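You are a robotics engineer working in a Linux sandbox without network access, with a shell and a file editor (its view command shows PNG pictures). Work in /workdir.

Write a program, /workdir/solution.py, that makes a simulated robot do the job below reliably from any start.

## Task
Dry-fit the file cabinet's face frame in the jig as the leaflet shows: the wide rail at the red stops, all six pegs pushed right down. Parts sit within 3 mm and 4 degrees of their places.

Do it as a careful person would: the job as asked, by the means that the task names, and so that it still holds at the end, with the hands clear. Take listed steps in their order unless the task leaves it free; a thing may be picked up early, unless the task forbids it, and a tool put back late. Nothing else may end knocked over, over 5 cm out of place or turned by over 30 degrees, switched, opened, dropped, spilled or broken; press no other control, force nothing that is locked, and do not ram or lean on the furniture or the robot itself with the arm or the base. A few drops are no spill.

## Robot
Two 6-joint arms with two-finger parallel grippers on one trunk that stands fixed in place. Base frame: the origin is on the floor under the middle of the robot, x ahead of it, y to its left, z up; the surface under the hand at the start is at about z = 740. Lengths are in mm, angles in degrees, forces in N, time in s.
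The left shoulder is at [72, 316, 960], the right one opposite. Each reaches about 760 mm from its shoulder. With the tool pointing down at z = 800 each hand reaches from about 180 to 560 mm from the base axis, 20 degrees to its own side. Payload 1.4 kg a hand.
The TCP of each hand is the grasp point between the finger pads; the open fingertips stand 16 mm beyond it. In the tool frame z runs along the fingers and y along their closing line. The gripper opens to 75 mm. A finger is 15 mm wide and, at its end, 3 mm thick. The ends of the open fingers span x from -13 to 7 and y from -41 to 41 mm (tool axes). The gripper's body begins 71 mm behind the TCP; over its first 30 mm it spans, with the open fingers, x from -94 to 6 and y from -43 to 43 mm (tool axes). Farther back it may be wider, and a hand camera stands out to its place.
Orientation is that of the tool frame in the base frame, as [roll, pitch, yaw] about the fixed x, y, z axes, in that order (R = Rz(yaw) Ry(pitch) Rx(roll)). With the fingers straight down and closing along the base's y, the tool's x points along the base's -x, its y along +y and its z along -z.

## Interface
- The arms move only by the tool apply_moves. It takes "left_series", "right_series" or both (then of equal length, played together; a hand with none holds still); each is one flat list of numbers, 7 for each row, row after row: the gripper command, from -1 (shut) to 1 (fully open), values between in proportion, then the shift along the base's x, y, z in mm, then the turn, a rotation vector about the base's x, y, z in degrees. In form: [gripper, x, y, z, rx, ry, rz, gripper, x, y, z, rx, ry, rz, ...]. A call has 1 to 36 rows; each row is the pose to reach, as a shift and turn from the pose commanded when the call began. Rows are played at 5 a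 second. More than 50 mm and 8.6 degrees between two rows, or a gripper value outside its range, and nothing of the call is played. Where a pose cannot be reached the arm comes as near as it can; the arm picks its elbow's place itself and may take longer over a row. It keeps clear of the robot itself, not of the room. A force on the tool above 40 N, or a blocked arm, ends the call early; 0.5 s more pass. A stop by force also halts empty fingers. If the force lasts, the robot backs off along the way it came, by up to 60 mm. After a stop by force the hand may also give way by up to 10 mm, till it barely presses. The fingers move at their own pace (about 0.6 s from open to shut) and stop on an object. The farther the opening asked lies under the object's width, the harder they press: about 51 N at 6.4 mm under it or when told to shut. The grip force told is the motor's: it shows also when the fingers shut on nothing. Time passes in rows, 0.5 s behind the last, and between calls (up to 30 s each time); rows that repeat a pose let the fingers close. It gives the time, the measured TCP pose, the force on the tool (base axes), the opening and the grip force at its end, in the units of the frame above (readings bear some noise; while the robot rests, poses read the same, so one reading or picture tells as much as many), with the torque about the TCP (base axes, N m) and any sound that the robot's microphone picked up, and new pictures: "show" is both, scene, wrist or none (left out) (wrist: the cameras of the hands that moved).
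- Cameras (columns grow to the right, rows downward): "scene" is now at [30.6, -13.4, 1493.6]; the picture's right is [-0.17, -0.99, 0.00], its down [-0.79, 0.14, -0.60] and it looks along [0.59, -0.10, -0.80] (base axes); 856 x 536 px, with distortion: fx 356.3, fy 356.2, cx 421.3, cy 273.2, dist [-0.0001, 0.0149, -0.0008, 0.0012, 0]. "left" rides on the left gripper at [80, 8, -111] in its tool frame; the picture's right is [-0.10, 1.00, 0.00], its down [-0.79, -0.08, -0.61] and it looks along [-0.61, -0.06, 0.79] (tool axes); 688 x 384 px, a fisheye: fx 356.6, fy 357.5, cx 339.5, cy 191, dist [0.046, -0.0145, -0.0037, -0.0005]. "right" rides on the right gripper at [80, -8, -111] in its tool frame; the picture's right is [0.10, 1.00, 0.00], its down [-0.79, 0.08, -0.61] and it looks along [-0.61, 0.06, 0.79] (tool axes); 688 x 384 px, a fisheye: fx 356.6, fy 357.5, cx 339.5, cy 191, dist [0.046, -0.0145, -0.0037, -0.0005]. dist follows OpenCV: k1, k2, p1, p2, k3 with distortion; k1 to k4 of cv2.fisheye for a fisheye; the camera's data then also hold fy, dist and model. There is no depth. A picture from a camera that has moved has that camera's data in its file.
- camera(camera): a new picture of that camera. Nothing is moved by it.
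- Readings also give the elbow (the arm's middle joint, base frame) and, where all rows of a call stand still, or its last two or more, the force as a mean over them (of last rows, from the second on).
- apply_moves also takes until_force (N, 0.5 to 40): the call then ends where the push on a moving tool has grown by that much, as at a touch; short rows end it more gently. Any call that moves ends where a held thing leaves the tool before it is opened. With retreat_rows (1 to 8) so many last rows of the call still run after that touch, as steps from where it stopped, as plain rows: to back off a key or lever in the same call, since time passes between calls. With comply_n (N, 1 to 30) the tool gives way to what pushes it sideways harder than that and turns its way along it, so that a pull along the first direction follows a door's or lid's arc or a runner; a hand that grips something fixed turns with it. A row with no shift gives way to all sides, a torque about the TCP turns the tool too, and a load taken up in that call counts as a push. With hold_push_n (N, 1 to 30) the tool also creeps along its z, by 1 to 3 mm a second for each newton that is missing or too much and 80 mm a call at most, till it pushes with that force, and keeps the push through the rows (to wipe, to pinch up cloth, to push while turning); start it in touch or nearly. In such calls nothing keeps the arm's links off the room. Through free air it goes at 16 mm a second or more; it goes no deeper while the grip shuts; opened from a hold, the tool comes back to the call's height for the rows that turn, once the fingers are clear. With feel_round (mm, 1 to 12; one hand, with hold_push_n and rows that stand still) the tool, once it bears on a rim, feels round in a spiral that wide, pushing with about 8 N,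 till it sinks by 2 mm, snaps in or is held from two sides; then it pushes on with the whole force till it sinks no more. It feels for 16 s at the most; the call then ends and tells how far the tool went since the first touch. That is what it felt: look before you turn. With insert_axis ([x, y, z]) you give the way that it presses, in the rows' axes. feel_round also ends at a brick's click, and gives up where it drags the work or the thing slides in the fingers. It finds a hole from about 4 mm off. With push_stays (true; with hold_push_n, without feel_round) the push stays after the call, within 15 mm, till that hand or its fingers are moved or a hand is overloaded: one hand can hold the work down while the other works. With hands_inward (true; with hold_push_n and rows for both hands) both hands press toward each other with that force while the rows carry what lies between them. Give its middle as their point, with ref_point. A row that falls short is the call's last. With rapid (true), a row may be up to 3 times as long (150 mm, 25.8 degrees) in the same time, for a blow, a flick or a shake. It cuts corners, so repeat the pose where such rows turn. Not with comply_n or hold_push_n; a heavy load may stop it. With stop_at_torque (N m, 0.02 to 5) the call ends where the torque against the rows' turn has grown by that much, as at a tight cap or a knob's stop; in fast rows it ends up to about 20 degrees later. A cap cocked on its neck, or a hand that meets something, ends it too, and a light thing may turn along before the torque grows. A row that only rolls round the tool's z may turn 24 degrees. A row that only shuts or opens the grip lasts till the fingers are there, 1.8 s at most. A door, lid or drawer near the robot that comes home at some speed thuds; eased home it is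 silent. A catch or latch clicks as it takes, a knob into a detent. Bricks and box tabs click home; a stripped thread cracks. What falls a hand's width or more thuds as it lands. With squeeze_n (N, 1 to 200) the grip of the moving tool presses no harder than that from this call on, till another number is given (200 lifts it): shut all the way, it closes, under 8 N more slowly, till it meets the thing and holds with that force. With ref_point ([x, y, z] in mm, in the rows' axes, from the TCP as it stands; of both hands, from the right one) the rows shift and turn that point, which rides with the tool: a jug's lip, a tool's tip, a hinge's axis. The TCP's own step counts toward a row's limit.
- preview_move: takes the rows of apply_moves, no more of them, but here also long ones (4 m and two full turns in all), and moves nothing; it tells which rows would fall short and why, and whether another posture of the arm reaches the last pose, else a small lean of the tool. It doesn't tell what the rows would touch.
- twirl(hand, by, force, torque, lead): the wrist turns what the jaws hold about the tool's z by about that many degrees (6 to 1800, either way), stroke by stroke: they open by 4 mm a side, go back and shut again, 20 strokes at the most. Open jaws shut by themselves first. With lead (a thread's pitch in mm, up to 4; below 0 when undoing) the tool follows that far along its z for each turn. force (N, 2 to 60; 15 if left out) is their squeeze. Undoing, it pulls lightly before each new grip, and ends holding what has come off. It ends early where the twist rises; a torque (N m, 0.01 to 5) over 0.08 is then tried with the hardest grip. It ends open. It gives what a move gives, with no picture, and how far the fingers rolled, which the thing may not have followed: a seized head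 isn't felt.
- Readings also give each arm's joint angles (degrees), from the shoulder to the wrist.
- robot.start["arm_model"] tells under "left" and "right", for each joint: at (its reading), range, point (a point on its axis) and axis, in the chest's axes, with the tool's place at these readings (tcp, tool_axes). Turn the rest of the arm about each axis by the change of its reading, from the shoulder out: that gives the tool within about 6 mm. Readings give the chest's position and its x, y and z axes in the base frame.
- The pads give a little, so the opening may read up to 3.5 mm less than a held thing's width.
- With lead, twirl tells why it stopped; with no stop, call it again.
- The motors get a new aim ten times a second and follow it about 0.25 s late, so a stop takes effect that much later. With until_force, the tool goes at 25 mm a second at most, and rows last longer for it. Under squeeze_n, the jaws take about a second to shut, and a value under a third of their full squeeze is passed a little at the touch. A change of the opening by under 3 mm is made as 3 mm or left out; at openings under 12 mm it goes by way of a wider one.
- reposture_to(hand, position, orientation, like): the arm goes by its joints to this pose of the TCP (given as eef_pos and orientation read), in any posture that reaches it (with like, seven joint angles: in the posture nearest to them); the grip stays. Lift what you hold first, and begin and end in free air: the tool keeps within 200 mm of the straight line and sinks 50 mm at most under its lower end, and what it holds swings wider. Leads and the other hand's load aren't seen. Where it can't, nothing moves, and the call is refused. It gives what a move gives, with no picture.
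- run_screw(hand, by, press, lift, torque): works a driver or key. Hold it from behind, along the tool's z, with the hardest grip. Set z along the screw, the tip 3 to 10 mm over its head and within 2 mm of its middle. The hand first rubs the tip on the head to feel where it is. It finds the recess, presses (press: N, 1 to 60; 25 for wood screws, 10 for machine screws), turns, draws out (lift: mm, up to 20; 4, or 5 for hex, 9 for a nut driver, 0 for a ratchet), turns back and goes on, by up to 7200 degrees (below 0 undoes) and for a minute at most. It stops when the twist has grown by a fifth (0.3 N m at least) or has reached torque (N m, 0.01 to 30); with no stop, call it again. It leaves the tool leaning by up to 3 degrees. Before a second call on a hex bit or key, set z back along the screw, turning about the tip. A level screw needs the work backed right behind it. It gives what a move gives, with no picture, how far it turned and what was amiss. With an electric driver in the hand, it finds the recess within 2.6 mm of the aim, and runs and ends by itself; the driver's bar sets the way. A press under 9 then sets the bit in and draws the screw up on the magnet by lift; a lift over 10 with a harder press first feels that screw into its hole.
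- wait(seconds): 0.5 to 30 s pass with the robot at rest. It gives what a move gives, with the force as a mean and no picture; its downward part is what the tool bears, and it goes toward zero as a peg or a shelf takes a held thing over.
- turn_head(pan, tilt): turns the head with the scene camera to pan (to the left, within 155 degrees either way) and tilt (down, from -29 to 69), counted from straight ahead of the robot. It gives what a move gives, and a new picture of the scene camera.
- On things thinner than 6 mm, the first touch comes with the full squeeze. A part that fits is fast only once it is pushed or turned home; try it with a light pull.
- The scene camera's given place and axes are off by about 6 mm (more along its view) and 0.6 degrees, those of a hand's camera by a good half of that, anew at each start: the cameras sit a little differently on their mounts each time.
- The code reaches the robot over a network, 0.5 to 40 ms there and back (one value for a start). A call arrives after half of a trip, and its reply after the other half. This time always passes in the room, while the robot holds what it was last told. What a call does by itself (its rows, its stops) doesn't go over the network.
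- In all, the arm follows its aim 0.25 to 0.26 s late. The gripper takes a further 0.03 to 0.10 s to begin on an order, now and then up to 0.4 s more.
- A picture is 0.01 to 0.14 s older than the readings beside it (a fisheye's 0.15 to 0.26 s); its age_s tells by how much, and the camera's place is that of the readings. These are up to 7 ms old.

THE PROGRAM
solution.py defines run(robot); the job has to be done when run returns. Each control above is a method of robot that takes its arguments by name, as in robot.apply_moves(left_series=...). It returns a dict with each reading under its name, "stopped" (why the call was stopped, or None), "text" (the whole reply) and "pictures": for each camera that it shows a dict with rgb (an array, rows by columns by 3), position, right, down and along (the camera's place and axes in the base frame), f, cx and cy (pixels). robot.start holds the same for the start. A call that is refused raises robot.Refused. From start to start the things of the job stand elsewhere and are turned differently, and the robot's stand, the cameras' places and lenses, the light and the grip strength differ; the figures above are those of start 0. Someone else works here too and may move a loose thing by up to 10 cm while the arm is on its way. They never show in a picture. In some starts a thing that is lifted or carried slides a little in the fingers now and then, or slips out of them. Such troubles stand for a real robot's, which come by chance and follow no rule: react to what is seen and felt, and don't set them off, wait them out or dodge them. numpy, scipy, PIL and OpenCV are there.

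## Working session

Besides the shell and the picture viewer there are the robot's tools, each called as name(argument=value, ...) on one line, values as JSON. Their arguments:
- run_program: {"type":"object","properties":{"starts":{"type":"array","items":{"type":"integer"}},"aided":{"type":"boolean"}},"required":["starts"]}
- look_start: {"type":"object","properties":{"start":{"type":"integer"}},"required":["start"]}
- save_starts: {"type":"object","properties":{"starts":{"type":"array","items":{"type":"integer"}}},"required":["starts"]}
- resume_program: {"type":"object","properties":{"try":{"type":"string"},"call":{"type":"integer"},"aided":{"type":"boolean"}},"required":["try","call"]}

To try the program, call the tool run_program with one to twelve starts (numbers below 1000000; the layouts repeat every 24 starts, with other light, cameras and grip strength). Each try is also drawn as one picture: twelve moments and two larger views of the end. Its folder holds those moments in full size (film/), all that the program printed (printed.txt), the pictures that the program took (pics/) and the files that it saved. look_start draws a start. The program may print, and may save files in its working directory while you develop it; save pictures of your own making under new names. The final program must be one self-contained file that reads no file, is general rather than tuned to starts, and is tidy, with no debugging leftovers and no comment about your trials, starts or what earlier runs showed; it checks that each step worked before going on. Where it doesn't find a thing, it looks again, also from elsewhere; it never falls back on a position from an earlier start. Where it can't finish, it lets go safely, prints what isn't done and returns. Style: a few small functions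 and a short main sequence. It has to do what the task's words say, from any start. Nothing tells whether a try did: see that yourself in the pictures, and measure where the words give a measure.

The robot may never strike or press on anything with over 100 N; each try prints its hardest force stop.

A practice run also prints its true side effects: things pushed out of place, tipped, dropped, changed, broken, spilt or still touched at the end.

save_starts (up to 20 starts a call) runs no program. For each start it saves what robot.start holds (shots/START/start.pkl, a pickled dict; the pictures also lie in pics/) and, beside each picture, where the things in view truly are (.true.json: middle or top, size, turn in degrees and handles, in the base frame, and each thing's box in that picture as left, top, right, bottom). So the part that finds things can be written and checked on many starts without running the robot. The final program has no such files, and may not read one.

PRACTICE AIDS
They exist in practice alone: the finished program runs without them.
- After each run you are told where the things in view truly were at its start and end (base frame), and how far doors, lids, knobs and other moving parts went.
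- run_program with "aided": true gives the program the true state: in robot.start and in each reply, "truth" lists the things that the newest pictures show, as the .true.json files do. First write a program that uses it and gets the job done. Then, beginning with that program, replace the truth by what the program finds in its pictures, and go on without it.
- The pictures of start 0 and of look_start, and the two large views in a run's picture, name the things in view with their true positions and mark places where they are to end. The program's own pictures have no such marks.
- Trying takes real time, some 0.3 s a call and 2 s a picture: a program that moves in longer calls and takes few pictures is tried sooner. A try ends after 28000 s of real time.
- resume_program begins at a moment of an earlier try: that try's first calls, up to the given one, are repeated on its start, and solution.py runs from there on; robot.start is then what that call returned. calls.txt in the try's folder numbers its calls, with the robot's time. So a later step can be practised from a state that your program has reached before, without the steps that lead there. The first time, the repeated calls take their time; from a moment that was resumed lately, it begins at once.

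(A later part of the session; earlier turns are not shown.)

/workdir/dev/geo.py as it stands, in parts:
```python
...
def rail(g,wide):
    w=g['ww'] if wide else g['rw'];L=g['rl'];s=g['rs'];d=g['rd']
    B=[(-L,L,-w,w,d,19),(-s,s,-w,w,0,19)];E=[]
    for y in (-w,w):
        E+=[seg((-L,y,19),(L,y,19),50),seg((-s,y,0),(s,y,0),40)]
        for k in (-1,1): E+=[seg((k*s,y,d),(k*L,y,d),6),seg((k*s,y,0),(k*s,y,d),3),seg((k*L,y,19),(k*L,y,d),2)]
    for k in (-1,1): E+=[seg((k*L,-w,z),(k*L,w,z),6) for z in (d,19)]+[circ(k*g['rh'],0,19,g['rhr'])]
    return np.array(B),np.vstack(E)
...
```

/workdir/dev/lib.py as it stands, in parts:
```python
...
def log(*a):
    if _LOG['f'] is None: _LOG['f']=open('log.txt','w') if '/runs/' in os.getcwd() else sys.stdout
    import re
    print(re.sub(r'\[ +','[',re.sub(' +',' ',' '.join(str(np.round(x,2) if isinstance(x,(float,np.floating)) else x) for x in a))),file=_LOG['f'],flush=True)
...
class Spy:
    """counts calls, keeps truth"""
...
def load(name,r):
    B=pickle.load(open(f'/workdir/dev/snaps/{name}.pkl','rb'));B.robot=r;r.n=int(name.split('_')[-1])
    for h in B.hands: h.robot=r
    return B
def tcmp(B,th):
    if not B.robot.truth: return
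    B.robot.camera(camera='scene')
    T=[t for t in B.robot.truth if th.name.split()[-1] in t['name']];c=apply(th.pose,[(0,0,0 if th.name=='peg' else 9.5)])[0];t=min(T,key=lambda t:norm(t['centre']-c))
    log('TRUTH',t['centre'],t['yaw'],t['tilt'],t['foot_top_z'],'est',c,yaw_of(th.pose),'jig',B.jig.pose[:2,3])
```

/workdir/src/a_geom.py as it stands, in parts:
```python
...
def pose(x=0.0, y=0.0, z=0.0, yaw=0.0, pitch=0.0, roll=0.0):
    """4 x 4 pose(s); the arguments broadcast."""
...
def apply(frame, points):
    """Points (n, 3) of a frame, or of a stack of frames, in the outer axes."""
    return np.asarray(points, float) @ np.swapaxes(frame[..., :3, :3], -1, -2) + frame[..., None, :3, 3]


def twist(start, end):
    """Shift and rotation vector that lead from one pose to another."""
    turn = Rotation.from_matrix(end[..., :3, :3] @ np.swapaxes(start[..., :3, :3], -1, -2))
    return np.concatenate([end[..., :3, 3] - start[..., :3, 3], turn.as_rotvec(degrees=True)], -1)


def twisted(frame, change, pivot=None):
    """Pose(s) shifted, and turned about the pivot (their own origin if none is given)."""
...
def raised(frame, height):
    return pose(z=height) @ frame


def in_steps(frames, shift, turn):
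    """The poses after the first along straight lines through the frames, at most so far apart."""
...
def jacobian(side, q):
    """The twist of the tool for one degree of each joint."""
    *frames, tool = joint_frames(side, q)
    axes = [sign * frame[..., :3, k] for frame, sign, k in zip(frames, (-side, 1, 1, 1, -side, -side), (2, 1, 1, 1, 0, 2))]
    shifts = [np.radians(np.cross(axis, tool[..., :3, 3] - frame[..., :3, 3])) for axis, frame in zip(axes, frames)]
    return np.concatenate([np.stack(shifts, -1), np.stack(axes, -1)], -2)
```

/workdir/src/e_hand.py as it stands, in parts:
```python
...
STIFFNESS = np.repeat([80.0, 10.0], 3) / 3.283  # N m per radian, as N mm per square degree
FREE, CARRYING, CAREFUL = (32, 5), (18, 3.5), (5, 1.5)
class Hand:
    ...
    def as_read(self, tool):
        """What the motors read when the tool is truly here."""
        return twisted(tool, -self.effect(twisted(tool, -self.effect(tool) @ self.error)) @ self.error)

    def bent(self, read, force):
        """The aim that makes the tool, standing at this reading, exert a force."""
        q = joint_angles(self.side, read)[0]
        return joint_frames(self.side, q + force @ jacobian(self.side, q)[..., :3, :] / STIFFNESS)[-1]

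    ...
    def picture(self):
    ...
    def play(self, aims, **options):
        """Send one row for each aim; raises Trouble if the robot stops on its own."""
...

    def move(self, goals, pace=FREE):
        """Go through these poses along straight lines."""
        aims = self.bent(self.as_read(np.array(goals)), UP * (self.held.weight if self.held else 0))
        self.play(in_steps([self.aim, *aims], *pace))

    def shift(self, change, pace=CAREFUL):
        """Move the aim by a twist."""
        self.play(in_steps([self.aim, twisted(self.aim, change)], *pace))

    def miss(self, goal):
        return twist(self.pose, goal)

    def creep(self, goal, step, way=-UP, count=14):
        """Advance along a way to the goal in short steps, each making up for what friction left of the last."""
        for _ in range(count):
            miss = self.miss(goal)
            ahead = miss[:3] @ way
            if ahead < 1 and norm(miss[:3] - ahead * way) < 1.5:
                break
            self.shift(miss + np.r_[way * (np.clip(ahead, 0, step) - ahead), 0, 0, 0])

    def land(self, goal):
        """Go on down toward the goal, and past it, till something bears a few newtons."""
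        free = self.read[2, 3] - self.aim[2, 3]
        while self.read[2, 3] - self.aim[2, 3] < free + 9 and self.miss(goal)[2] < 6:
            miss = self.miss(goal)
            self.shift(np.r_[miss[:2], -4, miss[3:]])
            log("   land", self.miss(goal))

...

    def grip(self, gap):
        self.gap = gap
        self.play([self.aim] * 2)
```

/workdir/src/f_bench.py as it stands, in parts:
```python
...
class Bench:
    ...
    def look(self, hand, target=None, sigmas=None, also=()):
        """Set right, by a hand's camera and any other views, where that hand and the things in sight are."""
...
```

View /workdir/start0/pics/000_scene.png

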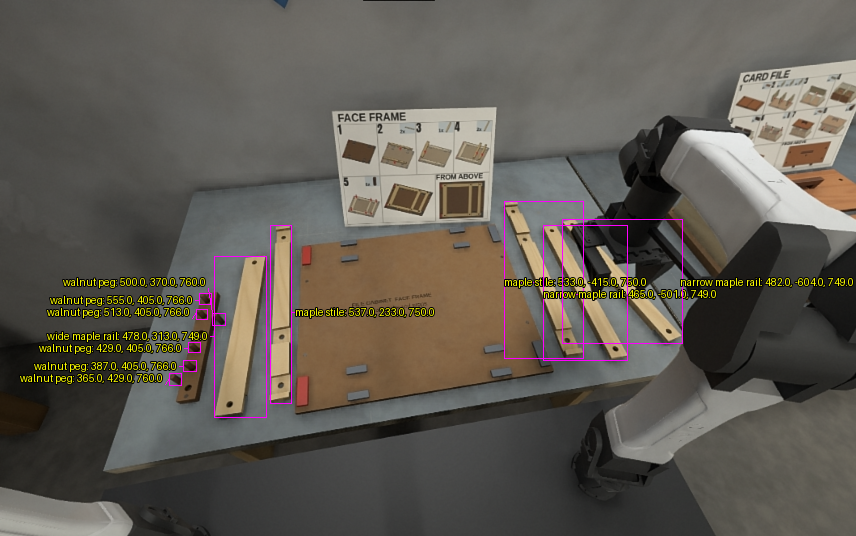

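```bash
cd /workdir; /tmp/lg runs/015_start1/log.txt | cut -c1-200 | head -150
```

```text
easiest 0 0.6
look left [-1.01 1.49 1.95 -0.13 -1.19 -0.44] jig 0.54/169 stile 0.73/36 narrow 0.74/29 narrow 0.72/15
hyp 0 0.89 [-5.42 0.11 2.54 0.16 13.06 0.22]
hyp -12 0.52 [-5.34 -0.53 -1.42 -0.62 -13.2 -0.19]
hyp 12 0.94 [-6.87 0.17 3.79 -0.03 13.39 -0.01]
TRUTH [609.0, 70.0, 766.0] -90.0 14 [752.0, 779.0] est [608.18 72.45 765.54] -90.02 jig [431.85 72.33]
easiest 0 0.09
nudge [-12.16 -12.13] [1. -0. 0.] 14.35 -45 50 5 0.0
look left [-1.67 2.92 2.33 0.11 -1.1 -0.38] jig 0.61/35 stile 0.82/100 narrow 0.78/49 narrow 0.55/27
nudged [0.33 0.14 -0.38 0.09 -0.14 0.01]
easiest 0 0.59
look left [-0.81 1.37 2.09 -0.19 -1.24 -0.37] jig 0.58/167 stile 0.71/36 narrow 0.70/30 narrow 0.72/16
hyp 0 0.9 [-0.54 0.29 -0.29 -0.09 -0.57 -0.13]
hyp -12 0.91 [-0.2 0.18 -0.47 -0.12 -0.88 -0.15]
hyp 12 0.9 [-0.82 0.42 -0.08 -0.05 -0.25 -0.08]
TRUTH [613.0, 70.0, 762.0] -90.0 0 [752.0, 771.0] est [612.51 72.48 761.52] -90.17 jig [431.85 72.33]
plan wide rail [387.11 478.8 740. ] 0.06 0 place 0 1 0.03 0.03
look left [0.79 0.01 1.41 -0.19 -1.49 -0.46] jig 0.72/42 holder 0.76/40 stile 0.90/20 wide r* 0.96/37 peg 0.97/22 peg 1.00/19 peg 0.95/22
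gripped [-0.41 -0.7 1.17 -0.13 0.06 -0.04] 49.9
SNAP 015_start1_161 over
look left [0.07 2.37 2.31 -0.1 -1.23 -0.34] jig 0.82/194 holder 0.74/30 stile 0.96/94 stile 0.88/143 wide r* 0.79/57 narrow 0.81/45 narrow 0.81/49 peg
 land [0.93 -0.29 -38.95 -0.17 -0.11 -0.07]
 land [-0.37 0.01 -36.27 -0.18 0.09 0.03]
 land [0.44 -0.61 -30.98 0.21 0.09 -0.07]
 land [1.51 0.09 -26.33 0.02 -0.61 0.08]
 land [-2.26 0.38 -23.61 0.01 0.49 0.08]
 land [-0.07 0.38 -19.58 0.11 0.09 0.11]
 land [1.13 0.07 -15.39 0.11 0.09 0.01]
 land [2.6 -0.22 -9.63 -0.37 -0.72 0.08]
 land [-2.57 -0.74 -7.23 0.01 0.48 -0.11]
 land [-3.55 0.66 -5.86 -0.19 0.98 0.14]
 land [-3.95 0.36 -4.66 0.01 0.88 -0.01]
 land [-3.77 -0.43 -4.53 -0.09 0.58 -0.14]
 land [-3.67 -0.33 -4.53 0.01 0.58 -0.11]
TRUTH [436.0, 278.0, 767.0] -90.0 2 [752.0, 782.0] est [435.69 280.65 766.52] 0.1 jig [431.85 72.33]
wiggle 1.0 [-3.96 -0.12 -4.73 0.01 0.78 -0.11] 7.46
wiggle 1.5 [-4.16 0.38 -4.53 0.01 0.78 -0.01] 7.26
wiggle 2.0 [-4.26 0.98 -4.52 0. 0.78 0.09] 7.25
wiggle 2.5 [-4.16 1.29 -4.61 0. 0.78 0.09] 7.34
wiggle 3.0 [-4.46 0.79 -4.82 0.1 0.88 0.12] 7.94
wiggle 3.5 [-4.95 1.19 -4.62 0.1 0.98 0.12] 8.09
wiggle 4.0 [-5.14 1.89 -4.62 0.1 1.18 0.02] 8.78
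wiggle 4.5 [-7.63 1.69 -5.16 0.28 1.68 0.08] 11.16
wiggle 5.0 [-4.44 1.81 -4.8 0.29 1.08 -0.03] 8.7
SNAP 015_start1_190 down
easiest 0 0.41
look left [0.05 0.86 1.48 -0.15 -1.48 -0.52] jig 0.77/130 holder 0.67/61 stile 0.64/80 stile 0.57/51 narrow 0.98/21 narrow 0.76/18 peg 1.00/13 peg 1.0
hyp 0 0.83 [3.44 -0.48 5.22 -0.17 -1.48 0.04]
hyp -12 0.64 [2.36 1.29 7.68 3.74 -0.78 -0.36]
hyp 12 0.84 [3.44 -0.99 5.02 -1.8 -1.48 0.04]
TRUTH [436.0, 278.0, 767.0] -90.0 2 [752.0, 782.0] est [435.11 279.64 767.02] 0.04 jig [431.85 72.33]
plan wide rail [435.36 279.34 757.52] 0.03 0 place 0 1 0.0 0.03
look left [-0.14 2.73 1.92 -0.24 -1.24 -0.34] jig 0.89/63 holder 0.53/19 stile 0.90/92 wide r* 0.96/37 peg 0.94/8
gripped [-1.22 0.15 -0.17 -0.14 0.35 -0.12] 49.9
SNAP 015_start1_206 over
look left [0.08 2.59 2.23 -0.14 -1.21 -0.34] jig 0.82/195 holder 0.73/30 stile 0.95/92 stile 0.88/144 wide r* 0.80/58 narrow 0.81/45 narrow 0.81/49 pe
 land [1.24 -0.62 -36.86 0.06 -0.23 0.08]
 land [-1.23 0.18 -33.9 -0.33 0.36 -0.32]
 land [0.55 -0.51 -30.06 -0.33 -0.24 -0.02]
 land [-0.74 0.78 -25.67 -0.24 -0.24 0. ]
 land [0.19 -0.73 -21.73 -0.05 0.27 -0.14]
 land [0.57 0.26 -16.8 0.05 -0.23 -0.02]
 land [-1.2 0.06 -14.16 0.14 0.47 0.01]
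 land [0.09 0.15 -10.54 0.24 -0.03 0.04]
 land [-0.99 0.05 -7.87 0.04 0.37 0.19]
 land [-0.8 1.45 -4.86 0.14 0.17 0.31]
 land [-1. 0.05 -4.46 0.14 0.17 0.11]
 land [-1. 0.36 -4.36 0.04 0.17 0.19]
TRUTH [432.0, 277.0, 767.0] -90.0 2 [752.0, 782.0] est [432.95 279.96 766.35] -0.2 jig [431.85 72.33]
wiggle 1.0 [-0.9 1.46 -4.55 0.43 0.17 0.29] 5.33
wiggle 1.5 [-0.99 1.76 -4.46 0.52 0.27 0.32] 5.63
wiggle 2.0 [-1.09 1.97 -4.45 0.62 0.27 0.35] 5.67
wiggle 2.5 [-1.38 2.08 -4.76 0.52 0.47 0.42] 6.62
wiggle 3.0 [-1.29 2.68 -4.95 0.9 0.37 0.63] 6.65
wiggle 3.5 [-1.19 2.68 -4.25 0.81 0.37 0.5 ] 5.9
wiggle 4.0 [-1.68 4.08 -4.45 0.8 0.47 0.7 ] 6.44
wiggle 4.5 [-2.28 4.59 -4.75 0.99 0.57 0.96] 7.19
wiggle 5.0 [-2.18 4.89 -4.45 0.99 0.67 1.06] 7.24
SNAP 015_start1_234 down
easiest 0 0.41
look left [0.02 0.93 1.58 -0.21 -1.51 -0.45] jig 0.74/138 holder 0.66/61 stile 0.52/81 stile 0.57/51 narrow 0.97/21 narrow 0.73/18 peg 1.00/13 peg 0.9
hyp 0 0.83 [1.05 -4.62 5. -0.05 -1.43 -1.14]
hyp -12 0.79 [0.58 -3.88 5.56 1.78 -1.37 -1.15]
hyp 12 0.78 [1.15 -5.5 4.64 -2.65 -1.39 -1.08]
TRUTH [433.0, 274.0, 767.0] -91.0 2 [752.0, 781.0] est [432.72 275.72 766.99] -1.16 jig [431.85 72.33]
plan wide rail [432.96 275.71 757.5 ] 0.03 0 place 0 1 0.0 0.03
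look left [-0.09 2.72 1.72 -0.28 -1.21 -0.32] jig 0.90/64 holder 0.33/20 stile 0.84/92 wide r* 0.94/37 peg 0.94/8
gripped [-0.42 -0.2 0.71 0.19 0.08 0.01] 49.9
SNAP 015_start1_251 over
look left [0.33 1.4 1.56 -0.3 -1.16 -0.46] jig 0.84/194 holder 0.51/30 stile 0.97/92 stile 0.90/141 wide r* 0.82/58 narrow 0.81/45 narrow 0.81/49 peg 
 land [-0.74 0.69 -37.74 -0.03 0.2 0.07]
 land [0.77 0.36 -33.24 -0.03 -0.2 -0.13]
 land [-0.42 -0.48 -28.98 0.06 -0.1 -0.01]
 land [-0.5 -0.2 -26.6 -0.04 -0. -0.04]
 land [0.52 -0.43 -22.23 -0.04 -0. -0.14]
 land [-0.28 -0.36 -18.54 -0.05 -0.1 -0.04]
 land [0.16 0.11 -14.3 0.14 0.2 0.11]
 land [0.16 -0.53 -9.92 0.23 0.11 0.03]
 land [-0.42 -0.54 -7.34 -0.16 0.2 -0.07]
 land [-1.22 0.64 -6.15 -0.07 0.3 0.06]
 land [-0.91 0.02 -3.86 -0.07 0.2 -0.05]
 land [-0.81 -0.08 -3.67 -0.07 0.2 -0.05]
TRUTH [433.0, 279.0, 766.0] -90.0 1 [752.0, 781.0] est [432.76 280.43 765.66] 0.03 jig [431.85 72.33]
wiggle 1.0 [0.2 -0.31 1.02 0.03 0. -0.12] -0.99
SNAP 015_start1_271 down
easiest 0 0.41
look left [0.32 0.84 1.23 -0.19 -1.49 -0.51] jig 0.81/135 holder 0.69/61 stile 0.68/80 stile 0.54/51 narrow 0.96/21 narrow 0.76/18 peg 1.00/13 peg 1.0
hyp 0 0.89 [-0.26 0.28 -0.67 -0.57 -0.05 0.05]
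hyp -12 0.7 [-1. 1.28 0.6 4.03 0.18 -0.18]
hyp 12 0.76 [-0.11 -1.58 -0.88 -5.2 0.04 0.08]
TRUTH [431.0, 279.0, 761.0] -90.0 0 [752.0, 771.0] est [431.65 280.71 761.33] 0.04 jig [431.85 72.33]
plan narrow rail [500.75 -368.56 740. ] 0.06 1 place 0 1 0.03 0.03
look right [0.47 1.81 -1.16 1. -0.52 -0.24] jig 0.92/81 stile 0.96/83 narrow* 0.99/36 narrow 0.97/45
gripped [0. -0.41 1.19 -0.01 -0.17 0.04] 37.9
SNAP 015_start1_288 over
look right [0.29 -0.95 -2.75 0.1 0.37 -0.2 ] jig 0.88/205 holder 0.92/46 stile 0.90/86 stile 0.94/70 wide r 0.92/62 narrow* 0.84/39 narrow 0.17/12 peg
 land [0.91 0.37 -37.49 0.03 -0.02 -0.02]
 land [-0.01 0. -34.29 0.02 0.09 -0.02]
 land [-0.81 0.83 -30.32 -0.08 0.09 0.05]
 land [1.77 0.27 -25.61 0.21 -0.31 -0.07]
 land [-0.05 -0.18 -21.12 0.11 -0.11 -0.09]
 land [-0.36 -1.34 -17.82 -0.08 0.2 -0.05]
 land [-0.46 0.58 -14.16 -0.19 0.2 0.02]
 land [-0.37 1.62 -9.76 0.19 0.1 0.13]
 land [0.41 -0.63 -5.65 0.2 0. 0.14]
 land [0.11 0.2 -1.48 -0.1 0.11 0.06]
 land [-0. 0.22 0.41 -0.1 0.01 0.06]
 land [0.89 -0.57 1.82 -0.01 -0.09 -0.12]
 land [-0.21 0.41 1.4 -0.11 0.01 0.06]
 land [-0.01 0.11 1.6 -0.11 0.01 0.06]
TRUTH [432.0, -31.0, 762.0] -90.0 0 [752.0, 771.0] est [431.84 -28.56 760.4 ] -0.07 jig [431.85 72.33]
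SNAP 015_start1_309 down
easiest 1 0.42
look right [1.04 -0.54 -5.33 -0.3 0.21 -0.42] jig 0.91/161 stile 0.73/105 stile 0.75/90 wide r 0.99/31 narrow 0.90/26
hyp 0 0.88 [-0.11 0.14 -0.8 0.01 0.09 -0.05]
hyp -12 0.87 [-0.5 1.26 0.28 2.1 0.25 -0.24]
hyp 12 0.63 [-0.17 -4.46 0.09 -10.48 0.02 -0.26]
TRUTH [432.0, -31.0, 761.0] -90.0 0 [752.0, 771.0] est [431.73 -28.34 761.2 ] -0.07 jig [431.85 72.33]
plan narrow rail [417.71 -466.08 740. ] 0.06 1 place 0 1 0.03 0.03
look right [-0.23 4.18 -0.48 1.1 -0.82 -0.07] jig 0.94/54 stile 0.93/41 narrow* 0.98/36
gripped [-0.13 -0.4 0.02 -0.26 -0.01 -0.31] 37.9
SNAP 015_start1_325 over
look right [-0.24 0.36 -1.48 0.39 0.18 -0.28] jig 0.85/192 holder 0.94/46 stile 0.88/78 stile 0.89/81 wide r 0.86/50 narrow 0.92/58 narrow* 0.79/46 pe
 land [0.31 1.98 -37.53 0.13 -0.17 0.38]
 land [0.32 -0.16 -34.62 0.04 0.23 -0.05]
 land [-0.59 -0.61 -31.24 0.04 0.23 -0.15]
 land [1.52 0.13 -25.68 0.03 -0.66 -0.04]
 land [-1.16 0.98 -22.62 -0.26 0.24 0.07]
 land [0.54 -1.04 -18.21 -0.07 0.04 -0.08]
 land [-0.16 -0.21 -14.44 -0.07 -0.06 0.02]
```

```bash
cd /workdir; ls -la --time-style=full-iso runs/009_start*/calls.txt | cut -c30-100 | head -12; python - <<'E'
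import re
p='/workdir/src/e_hand.py';s=open(p).read()
a=s.index('    def land(self, goal):');b=s.index('    def grip(self, gap):')
s=s[:a]+'''    def press(self, goals, forces):
        """Go for these poses, and beyond them till the load or the fingers exert these forces there."""
        aims = self.bent(self.as_read(np.array(goals)), np.array(forces) + self.lift())
        self.play(in_steps([self.aim, *twisted(aims, self.sag)], 8, 2))

'''+s[b:]
s=s.replace('''        aims = self.bent(self.as_read(np.array(goals)), UP * (self.held.weight if self.held else 0))
        self.play(in_steps([self.aim, *aims], *pace))
''','''        self.play(in_steps([self.aim, *self.bent(self.as_read(np.array(goals)), self.lift())], *pace))
''').replace('''    def move(self, goals, pace=FREE):''','''    def lift(self):
        return UP * (self.held.weight if self.held else 0)

    def move(self, goals, pace=FREE):''')
s=s.replace('''            self.shift(miss + np.r_[way * (np.clip(ahead, 0, step) - ahead), 0, 0, 0])
''','''            self.shift(miss * [0.8, 0.8, 1, 0.6, 0.6, 0.8] + np.r_[way * (np.clip(ahead, 0, step) - ahead), 0, 0, 0])
        self.sag = twist(self.bent(self.read, self.lift()), self.aim)
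''')
open(p,'w').write(s)
E
cat > solution.py <<'E'
import sys; sys.path.insert(0,'/workdir/dev')
from lib import *
def ease(bench,hand,goal,true,entry,lean,sign,push,pull,back=3):
    thing, tool = hand.held, goal @ inv(hand.hold);T=true@inv(hand.hold)
    ahead = sign * tool[:3, 1]*[1,1,0];ahead/=norm(ahead)
    edge = apply(goal, [(0, 0, thing.low[0, 2])])[0] + ahead * thing.width / 2
    leaning = twisted(tool, [*(-back * ahead), *(lean * np.cross(UP, ahead))], edge)
    hand.move([raised(leaning,36)],CAREFUL)
    hand.creep(raised(leaning, 23), 7)
    ends=[(181,0,0),(-181,0,0)] if thing.name!='peg' else [(0,0,-20)]
    def st(t): log('  ',t,(apply(thing.pose,ends)-apply(true,ends)).ravel().round(1))
    st('over')
    hand.press([raised(leaning,entry)],[-push*UP]);st('push')
    hand.press([raised(leaning,entry)]*2,[-push*UP+pull*ahead]*2);st('pull')
    hand.press([raised(tool,entry-1)]*2,[-push*UP+pull*ahead,-push*UP+pull*ahead/2]);st('up')
    for sw in (0,3,4,5,6):
        if -hand.miss(T)[2]<3: break
        a=np.radians(np.arange(0,361,45));F=sw*(np.outer(np.cos(a),ahead)+np.outer(np.sin(a),np.cross(UP,ahead)))-push*UP
        if not sw: F=F[:1]
        hand.press([raised(tool,max(0,-hand.miss(T)[2]-4))]*len(F),F);st(f'sw{sw}')
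    tcmp(bench,thing)
    hand.press([hand.pose],[0*UP])
    hand.move([raised(T,12),raised(T,HOVER)],CAREFUL)
def run(robot):
    robot=Spy(robot);bench=load('015_start1_161',robot);hand=bench.hands[0];thing=hand.held
    goal=bench.jig.pose @ pose(y=RAIL_Y[0])
    for k,(ex,ey,ew) in enumerate([(0,0,0),(3,0,0),(-3,1.5,0),(0,-1.5,.4),(2,2,-.4),(-2,-2,.3),(3,0,.5),(0,0,0)]):
        bench.look(hand, thing, [3, 0.7, 2, 0.7, 3, 0.5], [bench.picture()])
        log('ERR',ex,ey,ew,'hold',twist(np.eye(4),hand.hold))
        ease(bench,hand,twisted(goal,[ex,ey,0,0,0,ew]),goal,5,8,(1,-1)[k%2],2.5,4.5)
E
```

```text
1970-01-01 00:00:00.000000000 +0000 runs/009_start0/calls.txt
1970-01-01 00:00:00.000000000 +0000 runs/009_start1/calls.txt
1970-01-01 00:00:00.000000000 +0000 runs/009_start10/calls.txt
1970-01-01 00:00:00.000000000 +0000 runs/009_start11/calls.txt
1970-01-01 00:00:00.000000000 +0000 runs/009_start2/calls.txt
1970-01-01 00:00:00.000000000 +0000 runs/009_start3/calls.txt
1970-01-01 00:00:00.000000000 +0000 runs/009_start4/calls.txt
1970-01-01 00:00:00.000000000 +0000 runs/009_start5/calls.txt
1970-01-01 00:00:00.000000000 +0000 runs/009_start6/calls.txt
1970-01-01 00:00:00.000000000 +0000 runs/009_start7/calls.txt
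1970-01-01 00:00:00.000000000 +0000 runs/009_start8/calls.txt
1970-01-01 00:00:00.000000000 +0000 runs/009_start9/calls.txt
```

resume_program(try="015_start1", call=161, aided=true)

```text
start 1: the program crashed; ended at 274 s after 8 calls; force stops 0; side effects: ff rail wide is still touched; picture: runs/016_start1/film.png
truly, at the start (base frame, mm): maple stile middle [454.0, 391.0, 750.0], turned -2.0 degrees; maple stile middle [568.0, -255.0, 750.0], turned -2.0 degrees; wide maple rail middle [387.0, 477.0, 749.0], turned -87.0 degrees; narrow maple rail middle [501.0, -372.0, 749.0], turned -89.0 degrees; narrow maple rail middle [418.0, -469.0, 749.0], turned -99.0 degrees; walnut peg middle [202.0, 565.0, 760.0], turned 45.0 degrees; walnut peg middle [337.0, 555.0, 766.0], turned -90.0 degrees; walnut peg middle [379.0, 555.0, 766.0], turned -90.0 degrees; walnut peg middle [421.0, 555.0, 766.0], turned -90.0 degrees; walnut peg middle [463.0, 555.0, 766.0], turned -90.0 degrees; walnut peg middle [505.0, 555.0, 766.0], turned -90.0 degrees
truly, at the end (base frame, mm): maple stile middle [251.0, 70.0, 762.0], turned -90.0 degrees; maple stile middle [613.0, 70.0, 762.0], turned -90.0 degrees; wide maple rail middle [431.0, 275.0, 770.0], turned -90.0 degrees; narrow maple rail middle [501.0, -372.0, 749.0], turned -89.0 degrees; narrow maple rail middle [418.0, -469.0, 749.0], turned -99.0 degrees; walnut peg middle [202.0, 565.0, 760.0], turned 45.0 degrees; walnut peg middle [421.0, 555.0, 766.0], turned -90.0 degrees; walnut peg middle [463.0, 555.0, 766.0], turned -90.0 degrees; walnut peg middle [505.0, 555.0, 766.0], turned -90.0 degrees; plywood partition middle [375.0, -790.0, 794.0], turned -90.0 degrees; thin back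 panel middle [455.0, -730.0, 791.0], turned 0.0 degrees; face frame leaflet middle [799.0, 19.0, 873.0], turned -95.0 degrees; right grooved side middle [375.0, -850.0, 794.0], turned -90.0 degrees
Traceback (most recent call last):
  File "solution.py", line 30, in run
    ease(bench,hand,twisted(goal,[ex,ey,0,0,0,ew]),goal,5,8,(1,-1)[k%2],2.5,4.5)
    ~~~~^^^^^^^^^^^^^^^^^^^^^^^^^^^^^^^^^^^^^^^^^^^^^^^^^^^^^^^^^^^^^^^^^^^^^^^^
  File "solution.py", line 14, in ease
    hand.press([raised(leaning,entry)]*2,[-push*UP+pull*ahead]*2);st('pull')
    ~~~~~~~~~~^^^^^^^^^^^^^^^^^^^^^^^^^^^^^^^^^^^^^^^^^^^^^^^^^^^
  File "/workdir/src/e_hand.py", line 118, in press
    self.play(in_steps([self.aim, *twisted(aims, self.sag)], 8, 2))
              ~~~~~~~~^^^^^^^^^^^^^^^^^^^^^^^^^^^^^^^^^^^^^^^^^^^^
  File "/workdir/src/a_geom.py", line 67, in in_steps
    steps.append(twisted(start, np.outer(np.arange(1, count + 1) / count, way)))
                 ~~~~~~~^^^^^^^^^^^^^^^^^^^^^^^^^^^^^^^^^^^^^^^^^^^^^^^^^^^^^^^
  File "/workdir/src/a_geom.py", line 51, in twisted
    turn = Rotation.from_rotvec(change[..., 3:].reshape(-1, 3), degrees=True).as_matrix().reshape(change.shape[:-1] + (3, 3))
ValueError: cannot reshape array of size 108 into shape (4,3,3)
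```

```bash
cd /workdir; python - <<'E'
p='/workdir/src/e_hand.py';s=open(p).read()
s=s.replace("q + force @ jacobian(self.side, q)[..., :3, :] / STIFFNESS","q + (force[..., None] * jacobian(self.side, q)[..., :3, :]).sum(-2) / STIFFNESS")
open(p,'w').write(s)
E
```

```text
(no output)
```

resume_program(try="015_start1", call=161, aided=true)

```text
start 1: the program ran to its end; ended at 437 s after 121 calls; force stops 0; side effects: ff rail wide is still touched; picture: runs/017_start1/film.png
truly, at the start (base frame, mm): maple stile middle [454.0, 391.0, 750.0], turned -2.0 degrees; maple stile middle [568.0, -255.0, 750.0], turned -2.0 degrees; wide maple rail middle [387.0, 477.0, 749.0], turned -87.0 degrees; narrow maple rail middle [501.0, -372.0, 749.0], turned -89.0 degrees; narrow maple rail middle [418.0, -469.0, 749.0], turned -99.0 degrees; walnut peg middle [202.0, 565.0, 760.0], turned 45.0 degrees; walnut peg middle [337.0, 555.0, 766.0], turned -90.0 degrees; walnut peg middle [379.0, 555.0, 766.0], turned -90.0 degrees; walnut peg middle [421.0, 555.0, 766.0], turned -90.0 degrees; walnut peg middle [463.0, 555.0, 766.0], turned -90.0 degrees; walnut peg middle [505.0, 555.0, 766.0], turned -90.0 degrees
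truly, at the end (base frame, mm): maple stile middle [251.0, 70.0, 762.0], turned -90.0 degrees; maple stile middle [613.0, 70.0, 762.0], turned -90.0 degrees; wide maple rail middle [430.0, 278.0, 798.0], turned -90.0 degrees; narrow maple rail middle [501.0, -372.0, 749.0], turned -89.0 degrees; narrow maple rail middle [418.0, -469.0, 749.0], turned -99.0 degrees; walnut peg middle [421.0, 555.0, 766.0], turned -90.0 degrees; walnut peg middle [463.0, 555.0, 766.0], turned -90.0 degrees; walnut peg middle [505.0, 555.0, 766.0], turned -90.0 degrees; plywood partition middle [375.0, -790.0, 794.0], turned -90.0 degrees; thin back panel middle [455.0, -730.0, 791.0], turned 0.0 degrees; face frame leaflet middle [799.0, 19.0, 873.0], turned -95.0 degrees; right grooved side middle [375.0, -850.0, 794.0], turned -90.0 degrees
```

```bash
cd /workdir; /tmp/lg runs/017_start1/log.txt | grep -v ^look
```

```text
ERR 0 0 0 hold [6.78 0.16 22.61 0.27 -165.12 0.01]
 over [-1.4 -3.8 24.9 -1.4 -2.9 26.8]
 push [0.6 -4.3 9.2 0.6 -3.4 7.4]
 pull [0.6 2.8 7.5 0.6 1.2 6. ]
 up [0.3 3.1 2.6 0.3 2. 1.1]
TRUTH [432.0, 279.0, 764.0] -90.0 1 [752.0, 775.0] est [432.15 282.84 763.84] 0.15 jig [431.85 72.33]
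ERR 3 0 0 hold [6.87 0.13 22.6 0.28 -164.37 -0.01]
 over [3.2 4.2 27.9 3.2 4.4 27.2]
 push [-0.1 5.6 4.6 -0. 3.5 7.1]
 pull [0.6 -2.5 3.5 0.6 -1.1 5.5]
 up [0.5 -3.2 -2.2 0.5 -2.1 1.2]
TRUTH [432.0, 277.0, 762.0] -90.0 0 [752.0, 771.0] est [432.46 277.74 761.49] -0.2 jig [431.85 72.33]
ERR -3 1.5 0 hold [6.85 0.15 22.64 0.29 -164.84 -0.01]
 over [-3.9 -2. 24.6 -3.9 -2.9 26.4]
 push [-6.9 -1.8 5.7 -6.9 -1.5 9.4]
 pull [-6.7 2.1 5.7 -6.7 1. 8.9]
 up [-6.5 3. 2.6 -6.4 1.6 6.5]
 sw0 [-6.6 -0.4 2.3 -6.5 0.1 6.2]
 sw3 [1.3 3.2 3.2 1.3 2.2 -3.6]
TRUTH [433.0, 279.0, 762.0] -90.0 0 [752.0, 772.0] est [433.02 283.06 761.77] 0.13 jig [431.85 72.33]
ERR 0 -1.5 0.4 hold [7.17 0.14 22.47 0.29 -163.6 -0.03]
 over [-1.5 5.1 25.3 -1.4 1.1 26.2]
 push [-2.9 5.1 7.1 -2.8 1.1 9.9]
 pull [-2.3 -2.1 6.8 -2.3 -1.9 9.7]
 up [-2.2 -2.4 2.8 -2.2 -2.3 5.9]
 sw0 [-2.2 0.8 2.4 -2.2 -1.1 5.5]
 sw3 [0.1 -3.4 -0.9 0.1 -2.9 -1. ]
TRUTH [432.0, 277.0, 762.0] -90.0 0 [752.0, 771.0] est [431.99 277.2 761.03] -0.1 jig [431.85 72.33]
ERR 2 2 -0.4 hold [7.84 0.11 22.32 0.38 -163.4 -0.09]
 over [0.7 -4. 24.3 0.7 -0.5 26.3]
 push [-1.3 -2.7 7.4 -1.2 0.2 9.9]
 pull [-1.4 2.5 6.7 -1.4 6. 9.5]
 up [-1.3 3. 3.4 -1.3 10.1 6.9]
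 sw0 [-1.6 -1.4 3.1 -1.4 8.1 6.6]
 sw3 [0.4 3.7 3.1 0.4 7.2 4.8]
 sw4 [0.4 4.1 2.7 0.4 7.5 5. ]
 sw5 [0.3 3.8 2.7 0.3 9.3 4.4]
 sw6 [0.5 3.9 -0.4 0.5 3. 1.3]
TRUTH [433.0, 278.0, 763.0] -90.0 1 [752.0, 775.0] est [432.45 283.75 762.44] 0.13 jig [431.85 72.33]
ERR -2 -2 0.3 hold [7.58 0.13 22.34 0.38 -162.98 -0.11]
 over [-2.2 2.4 27.1 -2.2 0.2 25.6]
 push [-6.9 1.4 3.5 -6.8 0.5 11.4]
 pull [-6.9 -1.4 3.2 -6.8 -1.6 11.2]
 up [-6.1 -2.7 0.1 -6. -2. 9. ]
 sw0 [-5.9 -1. 0.5 -5.8 -1.3 8.1]
 sw3 [-2.9 -3.4 2.2 -2.8 -2.6 5.4]
 sw4 [-1.3 -3.7 -1.5 -1.3 -2.7 -0.9]
TRUTH [431.0, 277.0, 762.0] -90.0 0 [752.0, 771.0] est [430.63 277.16 760.83] -0.18 jig [431.85 72.33]
ERR 3 0 0.5 hold [7.41 0.12 22.29 0.42 -162.86 -0.14]
 over [1.9 -3. 26.2 1.9 -5.3 25.2]
 push [-0.6 -1.8 4.5 -0.5 -4.6 10.5]
 pull [-0.3 2.2 4.4 -0.2 0.7 10.1]
 up [-0. 3.3 0.7 0. 1.4 6.5]
 sw0 [0.7 -0.4 -3.3 0.7 0. 1.3]
TRUTH [433.0, 279.0, 762.0] -90.0 0 [752.0, 771.0] est [432.73 280.2 760.99] -0.08 jig [431.85 72.33]
ERR 0 0 0 hold [7.59 0.12 22.28 0.42 -163.45 -0.15]
 over [-0. 3.4 27.2 -0. 4.1 26. ]
 push [-3.9 4.5 7.9 -3.8 4.8 12.4]
 pull [-4.2 -2.2 4.9 -4.1 -1.6 9.6]
 up [-3.8 -3.3 1.1 -3.8 -2.4 7.1]
 sw0 [-3.6 0.5 1. -3.5 -0.3 6.4]
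 sw3 [0. -3.7 -0.8 0. -2.2 -1.1]
TRUTH [433.0, 277.0, 762.0] -90.0 0 [752.0, 771.0] est [431.92 277.45 761.09] -0.24 jig [431.85 72.33]
```

```bash
cd /workdir; python - <<'E'
s=open('solution.py').read()
s=s[:s.index('def run(')]+'''def run(robot):
    robot=Spy(robot);bench=load('015_start1_433',robot);hand=bench.hands[0];thing=hand.held
    G=np.array([rail.pose @ pose(x, 0, 20) for rail in bench.bars[2:] for x in (181,-181)])
    goal=G[norm(G[:,:2,3]-thing.pose[:2,3],axis=1).argmin()]
    tool=goal@inv(hand.hold);k=twist(tool,hand.pose)[5];goal=twisted(goal,[0,0,0,0,0,k]);log('goal',goal[:3,3],twist(goal@inv(hand.hold),hand.pose))
    for k,(ex,ey) in enumerate([(0,0),(0,0),(2,0),(2,0),(0,2),(0,2),(-2,-1),(-2,-1),(1,-2),(1,-2)]):
        bench.look(hand, thing, [3, 0.7, 2, 0.7, 3, 0.5])
        log('ERR',ex,ey,'hold',twist(np.eye(4),hand.hold))
        ease(bench,hand,twisted(goal,[ex,ey,0,0,0,0]),goal,18,12,(1,-1)[k%2],2.5,3,4)
'''
open('solution.py','w').write(s)
E
python - <<'E'
import sys; sys.path.insert(0,'/workdir/dev')
from lib import *
class R: pass
b=load('015_start1_433',R());print([(h.name,h.held and h.held.pose.round(2)) for h in b.hands])
E
```

```text
[('left', array([[   0.  ,    1.  ,   -0.01,  251.  ],
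       [  -1.  ,    0.  ,    0.01, -141.11],
       [   0.01,    0.01,    1.  ,  815.79],
       [   0.  ,    0.  ,    0.  ,    1.  ]])), ('right', None)]
```

resume_program(try="015_start1", call=433, aided=true)

```text
start 1: the program crashed; ended at 693 s after 19 calls; force stops 0; side effects: ff peg is still touched; picture: runs/018_start1/film.png
truly, at the start (base frame, mm): maple stile middle [454.0, 391.0, 750.0], turned -2.0 degrees; maple stile middle [568.0, -255.0, 750.0], turned -2.0 degrees; wide maple rail middle [387.0, 477.0, 749.0], turned -87.0 degrees; narrow maple rail middle [501.0, -372.0, 749.0], turned -89.0 degrees; narrow maple rail middle [418.0, -469.0, 749.0], turned -99.0 degrees; walnut peg middle [202.0, 565.0, 760.0], turned 45.0 degrees; walnut peg middle [337.0, 555.0, 766.0], turned -90.0 degrees; walnut peg middle [379.0, 555.0, 766.0], turned -90.0 degrees; walnut peg middle [421.0, 555.0, 766.0], turned -90.0 degrees; walnut peg middle [463.0, 555.0, 766.0], turned -90.0 degrees; walnut peg middle [505.0, 555.0, 766.0], turned -90.0 degrees
truly, at the end (base frame, mm): maple stile middle [251.0, 70.0, 762.0], turned -90.0 degrees; maple stile middle [613.0, 70.0, 762.0], turned -90.0 degrees; wide maple rail middle [431.0, 278.0, 761.0], turned -90.0 degrees; narrow maple rail middle [432.0, -31.0, 761.0], turned -90.0 degrees; narrow maple rail middle [432.0, -142.0, 767.0], turned -91.0 degrees; walnut peg middle [202.0, 565.0, 760.0], turned 45.0 degrees; walnut peg middle [261.0, -51.0, 777.0], turned -165.0 degrees; walnut peg middle [251.0, 277.0, 772.0], turned -11.0 degrees; walnut peg middle [248.0, -144.0, 806.0], turned -178.0 degrees; walnut peg middle [463.0, 555.0, 766.0], turned -90.0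 degrees; walnut peg middle [505.0, 555.0, 766.0], turned -90.0 degrees; plywood partition middle [375.0, -790.0, 794.0], turned -90.0 degrees; thin back panel middle [455.0, -730.0, 791.0], turned 0.0 degrees; right grooved side middle [375.0, -850.0, 794.0], turned -90.0 degrees
Traceback (most recent call last):
  File "solution.py", line 32, in run
    ease(bench,hand,twisted(goal,[ex,ey,0,0,0,0]),goal,18,12,(1,-1)[k%2],2.5,3,4)
    ~~~~^^^^^^^^^^^^^^^^^^^^^^^^^^^^^^^^^^^^^^^^^^^^^^^^^^^^^^^^^^^^^^^^^^^^^^^^^
  File "solution.py", line 9, in ease
    hand.creep(raised(leaning, 23), 7)
    ~~~~~~~~~~^^^^^^^^^^^^^^^^^^^^^^^^
  File "/workdir/src/e_hand.py", line 112, in creep
    self.shift(miss * [0.8, 0.8, 1, 0.6, 0.6, 0.8] + np.r_[way * (np.clip(ahead, 0, step) - ahead), 0, 0, 0])
    ~~~~~~~~~~^^^^^^^^^^^^^^^^^^^^^^^^^^^^^^^^^^^^^^^^^^^^^^^^^^^^^^^^^^^^^^^^^^^^^^^^^^^^^^^^^^^^^^^^^^^^^^^
  File "/workdir/src/e_hand.py", line 100, in shift
    self.play(in_steps([self.aim, twisted(self.aim, change)], *pace))
    ~~~~~~~~~^^^^^^^^^^^^^^^^^^^^^^^^^^^^^^^^^^^^^^^^^^^^^^^^^^^^^^^^
  File "/workdir/src/e_hand.py", line 89, in play
    raise Trouble(f"the {self.name} arm stopped: {stop}")
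lib.Trouble: the left arm stopped: a pose is out of reach
```

```bash
cd /workdir; /tmp/lg runs/018_start1/log.txt | grep -v ^look
```

```text
goal [250.42 -141.08 771.48] [0.36 0.16 44.31 -0.54 -0.6 -0. ]
ERR 0 0 hold [-1.31 -0.09 20.44 -162.61 75.82 -1.81]
 over [2.7 -3.3 23.7]
 push [1.6 0.7 14.5]
 pull [0.3 2.5 11.9]
 up [0.2 2.7 9. ]
 sw0 [1.1 2.4 -3.5]
TRUTH [250.0, -144.0, 772.0] -178.0 0 [752.0, 792.0] est [251.34 -138.98 767.98] -89.54 jig [431.85 72.33]
ERR 0 0 hold [-1.35 -0.1 20.43 -162.54 75.79 -2.06]
```

```bash
cd /workdir; /tmp/lg runs/015_start1/log.txt | grep -v "^ land" | tail -42; tail -22 runs/018_start1/log.txt | cut -c1-150
```

```text
wiggle 1.0 [-0.14 0.84 -1.71 0.21 -0.15 0.19] 2.3
SNAP 015_start1_345 down
easiest 1 0.42
look right [0.38 0.15 -2.54 0.03 0.14 -0.43] jig 0.95/97 stile 0.54/55 stile 0.69/64 narrow 0.99/17
hyp 0 0.89 [-0.27 -0.05 -0.88 -0.19 -0.04 -0.03]
hyp -12 0.83 [-0.96 1.58 0.8 1.72 0.29 -0.27]
hyp 12 0.66 [-0.03 -3.29 -1.27 -6.52 -0.23 -0.09]
TRUTH [431.0, -144.0, 761.0] -90.0 0 [752.0, 771.0] est [431.51 -141.78 761.12] -0.05 jig [431.85 72.33]
plan peg [378.52 556.61 766.03] 0.22 0 place 1 6 0.0 0.22
look left [0.36 2.36 -0.72 -0.25 -1.66 -0.12] jig 0.76/41 holder 0.86/61 stile 0.88/13 wide r 1.00/17 peg* 0.89/14 peg 0.63/14 peg 0.88/15 peg 0.61/14
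gripped [-0.25 0.16 0.69 -0.14 -0.06 0.12] 10.6
SNAP 015_start1_363 over
look left [0.59 2.63 1.69 -0.02 -1.27 -0.18] jig 0.93/68 stile 0.96/24 stile 0.77/7 wide r 0.99/60 peg* 0.82/13
TRUTH [251.0, 279.0, 772.0] -10.0 2 [752.0, 792.0] est [250.72 280.94 770.62] 79.87 jig [431.85 72.33]
SNAP 015_start1_382 peg down
look left [0.72 2.54 1.72 -0.16 -1.25 -0.29] jig 0.86/82 stile 0.74/31 stile 0.75/9 wide r 0.99/56 peg* 0.97/11
TRUTH [251.0, 278.0, 772.0] -10.0 0 [752.0, 792.0] est [250.98 281.5 769.09] 79.97 jig [431.85 72.33]
plan peg [336.53 556.43 766. ] 0.22 0 place 2 5 0.0 0.22
look left [0.89 1.67 -0.8 -0.2 -1.87 -0.21] jig 0.65/37 holder 0.90/66 stile 0.81/14 wide r 0.98/18 narrow 0.84/3 peg 1.00/5 peg 0.70/15 peg 0.86/14 p
gripped [0.54 -0.47 0.01 0.12 -0.07 -0.11] 10.6
SNAP 015_start1_397 over
look left [0.45 1.44 -4.62 -0.06 -0.98 -0.19] jig 0.93/64 stile 0.89/32 stile 0.90/30 narrow 0.93/67 narrow 0.93/25 peg* 0.75/12
TRUTH [251.0, -31.0, 772.0] -160.0 1 [752.0, 792.0] est [251.02 -29.13 769.36] -70.06 jig [431.85 72.33]
SNAP 015_start1_417 peg down
look left [0.01 0.12 -5.42 -0.11 -1.04 -0.38] jig 0.88/52 stile 0.79/33 stile 0.85/32 narrow 0.90/58 narrow 0.81/27 peg* 0.90/11
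TRUTH [250.0, -30.0, 772.0] -160.0 0 [752.0, 792.0] est [250.86 -28.87 770.12] -69.96 jig [431.85 72.33]
plan peg [420.72 556.67 766.01] 0.4 0 place 3 4 0.0 0.4
look left [-0.4 0.78 1.77 -0.17 -1. -0.47] holder 0.79/108 peg 0.86/14 peg* 0.79/13 peg 0.85/13 peg 0.43/19
gripped [0.64 -0.15 -0.3 0.09 0.06 -0.09] 10.6
SNAP 015_start1_433 over
look left [1.35 3.72 -6.13 0.31 -0.96 -0.19] jig 0.83/144 holder 0.52/12 stile 0.66/98 wide r 0.77/9 narrow 0.77/25 narrow 0.78/41 peg 1.00/6 peg* 0.8
TRUTH [248.0, -146.0, 791.0] -176.0 2 [771.0, 811.0] est [250.76 -141.85 787.22] -90.02 jig [431.85 72.33]
wiggle 1.0 [-1.22 -0.04 -15.79 0.49 0.26 -0.11] 15.85
wiggle 1.5 [-1.42 0.18 -15.79 0.42 0.19 -0.3 ] 15.83
wiggle 2.0 [-2.11 0.1 -16.01 0.49 0.26 -0.2 ] 16.06
wiggle 2.5 [-4.29 1.4 -15.44 0.75 0.74 -0.62] 15.56
wiggle 3.0 [-6.35 -1.21 -7.41 -0.08 1.08 -0.71] 7.51
wiggle 3.5 [-6.03 -1.51 2.07 -0.15 1.16 -0.7 ] -1.95
SNAP 015_start1_455 peg down
look left [-0.09 3.5 -6.88 0.34 -1.08 -0.35] jig 0.80/154 holder 0.50/12 stile 0.63/94 wide r 0.69/9 narrow 0.66/26 narrow 0.83/41 peg 1.00/7 peg* 0.9
TRUTH [252.0, -144.0, 772.0] -175.0 0 [752.0, 792.0] est [253.76 -139.87 765.77] -89.52 jig [431.85 72.33]
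plan peg [253.76 -139.87 765.77] 7.92 1 place 8 3 5.92 2.0
l 2 lag [0.03 1.34 0.08 0.02 0.32 0.23] F [1.4 -0.9 -0.6] 10.6 
l 2 lag [0.45 0.98 2.56 -0.24 0.15 0.1 ] F [-4.1 8.2 -0.2] 10.6 
l 1 lag [0.26 0.23 4.36 -0.54 -0. 0.04] F [0.9 0.7 0.8] 10.6 
l 1 lag [0.38 0.17 3.75 -0.59 -0.08 -0.02] F [3.1 -5.6 -0.5] 10.6 
 over [2.7 -3.3 23.7]
l 3 lag [2. -5.38 9.31 -1.74 -0.53 0.07] F [0.7 -0.5 3.3] 10.6 
 push [1.6 0.7 14.5]
l 5 lag [15.34 -21.44 14.51 -5.52 -3.28 0.99] F [2.2 -3.1 1.5] 10.6 
 pull [0.3 2.5 11.9]
l 8 lag [7.93 -11.95 7.13 -3.03 -2.14 0.4 ] F [5. -7. 0.4] 10.6 
 up [0.2 2.7 9. ]
l 2 lag [1.82 -3.86 4.35 -1.2 -0.6 0.31] F [-5.7 10. 0.9] 10.6 
 sw0 [1.1 2.4 -3.5]
TRUTH [250.0, -144.0, 772.0] -178.0 0 [752.0, 792.0] est [251.34 -138.98 767.98] -89.54 jig [431.85 72.33]
l 1 lag [0.8 -1.45 4.36 -0.68 -0.29 -0.02] F [1.3 -1. 0.8] 10.6 
l 10 lag [1.32 3.05 -8.45 0.94 -0.1 0.23] F [-0.2 2.2 -1.5] 10.6 
look left [0.54 3.66 -6.81 0.31 -1.12 -0.41] jig 0.88/134 holder 0.45/11 stile 0.77/94 wide r 0.53/11 narrow 0.61/24 narrow 0.31/43 peg 0.68/7 peg* 0.
 pic 2
ERR 0 0 hold [-1.35 -0.1 20.43 -162.54 75.79 -2.06]
l 9 lag [-0.3 1.69 1.34 -1.5 -1.52 0.17] F [-6.7 8.5 -0.2] 10.6 
l 2 lag [-2.3 4.36 0.24 -1.71 -1.7 0.23] F [-6.7 11.8 0. ] 10.6 
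l 2 lag [-3.61 6.72 7.09 -2.34 -2.15 0.33] F [-1.6 3.2 0. ] 10.6 a pose is out of reach
```

View /workdir/runs/018_start1/o001_0.jpg

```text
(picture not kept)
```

```bash
cd /workdir; ls runs/015_start1/pics | tail -30 | tr '\n' ' '; f=$(ls runs/015_start1/pics/*left.json | tail -1); cat $f | tr -d ' \n' | cut -c1-600; echo; tail -30 runs/015_start1/calls.txt | cut -c1-110 | tail -8
```

```text
388_left.json 388_left.png 400_left.json 400_left.png 414_scene.json 414_scene.png 419_left.json 419_left.png 420_scene.json 420_scene.png 423_left.json 423_left.png 434_left.json 434_left.png 450_scene.json 450_scene.png 455_left.json 455_left.png 456_scene.json 456_scene.png 460_left.json 460_left.png 472_left.json 472_left.png 483_scene.json 483_scene.png 494_left.json 494_left.png 495_scene.json 495_scene.png {"position":[188.0,-185.0,955.2],"right":[-0.5745,0.8185,-0.0029],"down":[0.6637,0.4679,0.5837],"along":[0.4791,0.3333,-0.812],"f":356.6,"cx":339.5,"cy":191.0,"fy":357.5,"dist":[0.046,-0.0145,-0.0037,-0.0005],"model":"fisheye","age_s":0.197}

451 693.7 s apply_moves
452 698.1 s apply_moves
453 699.4 s apply_moves
454 701.4 s apply_moves
455 704.1 s apply_moves
456 705.2 s wait
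457 705.2 s camera
458 705.5 s camera
```

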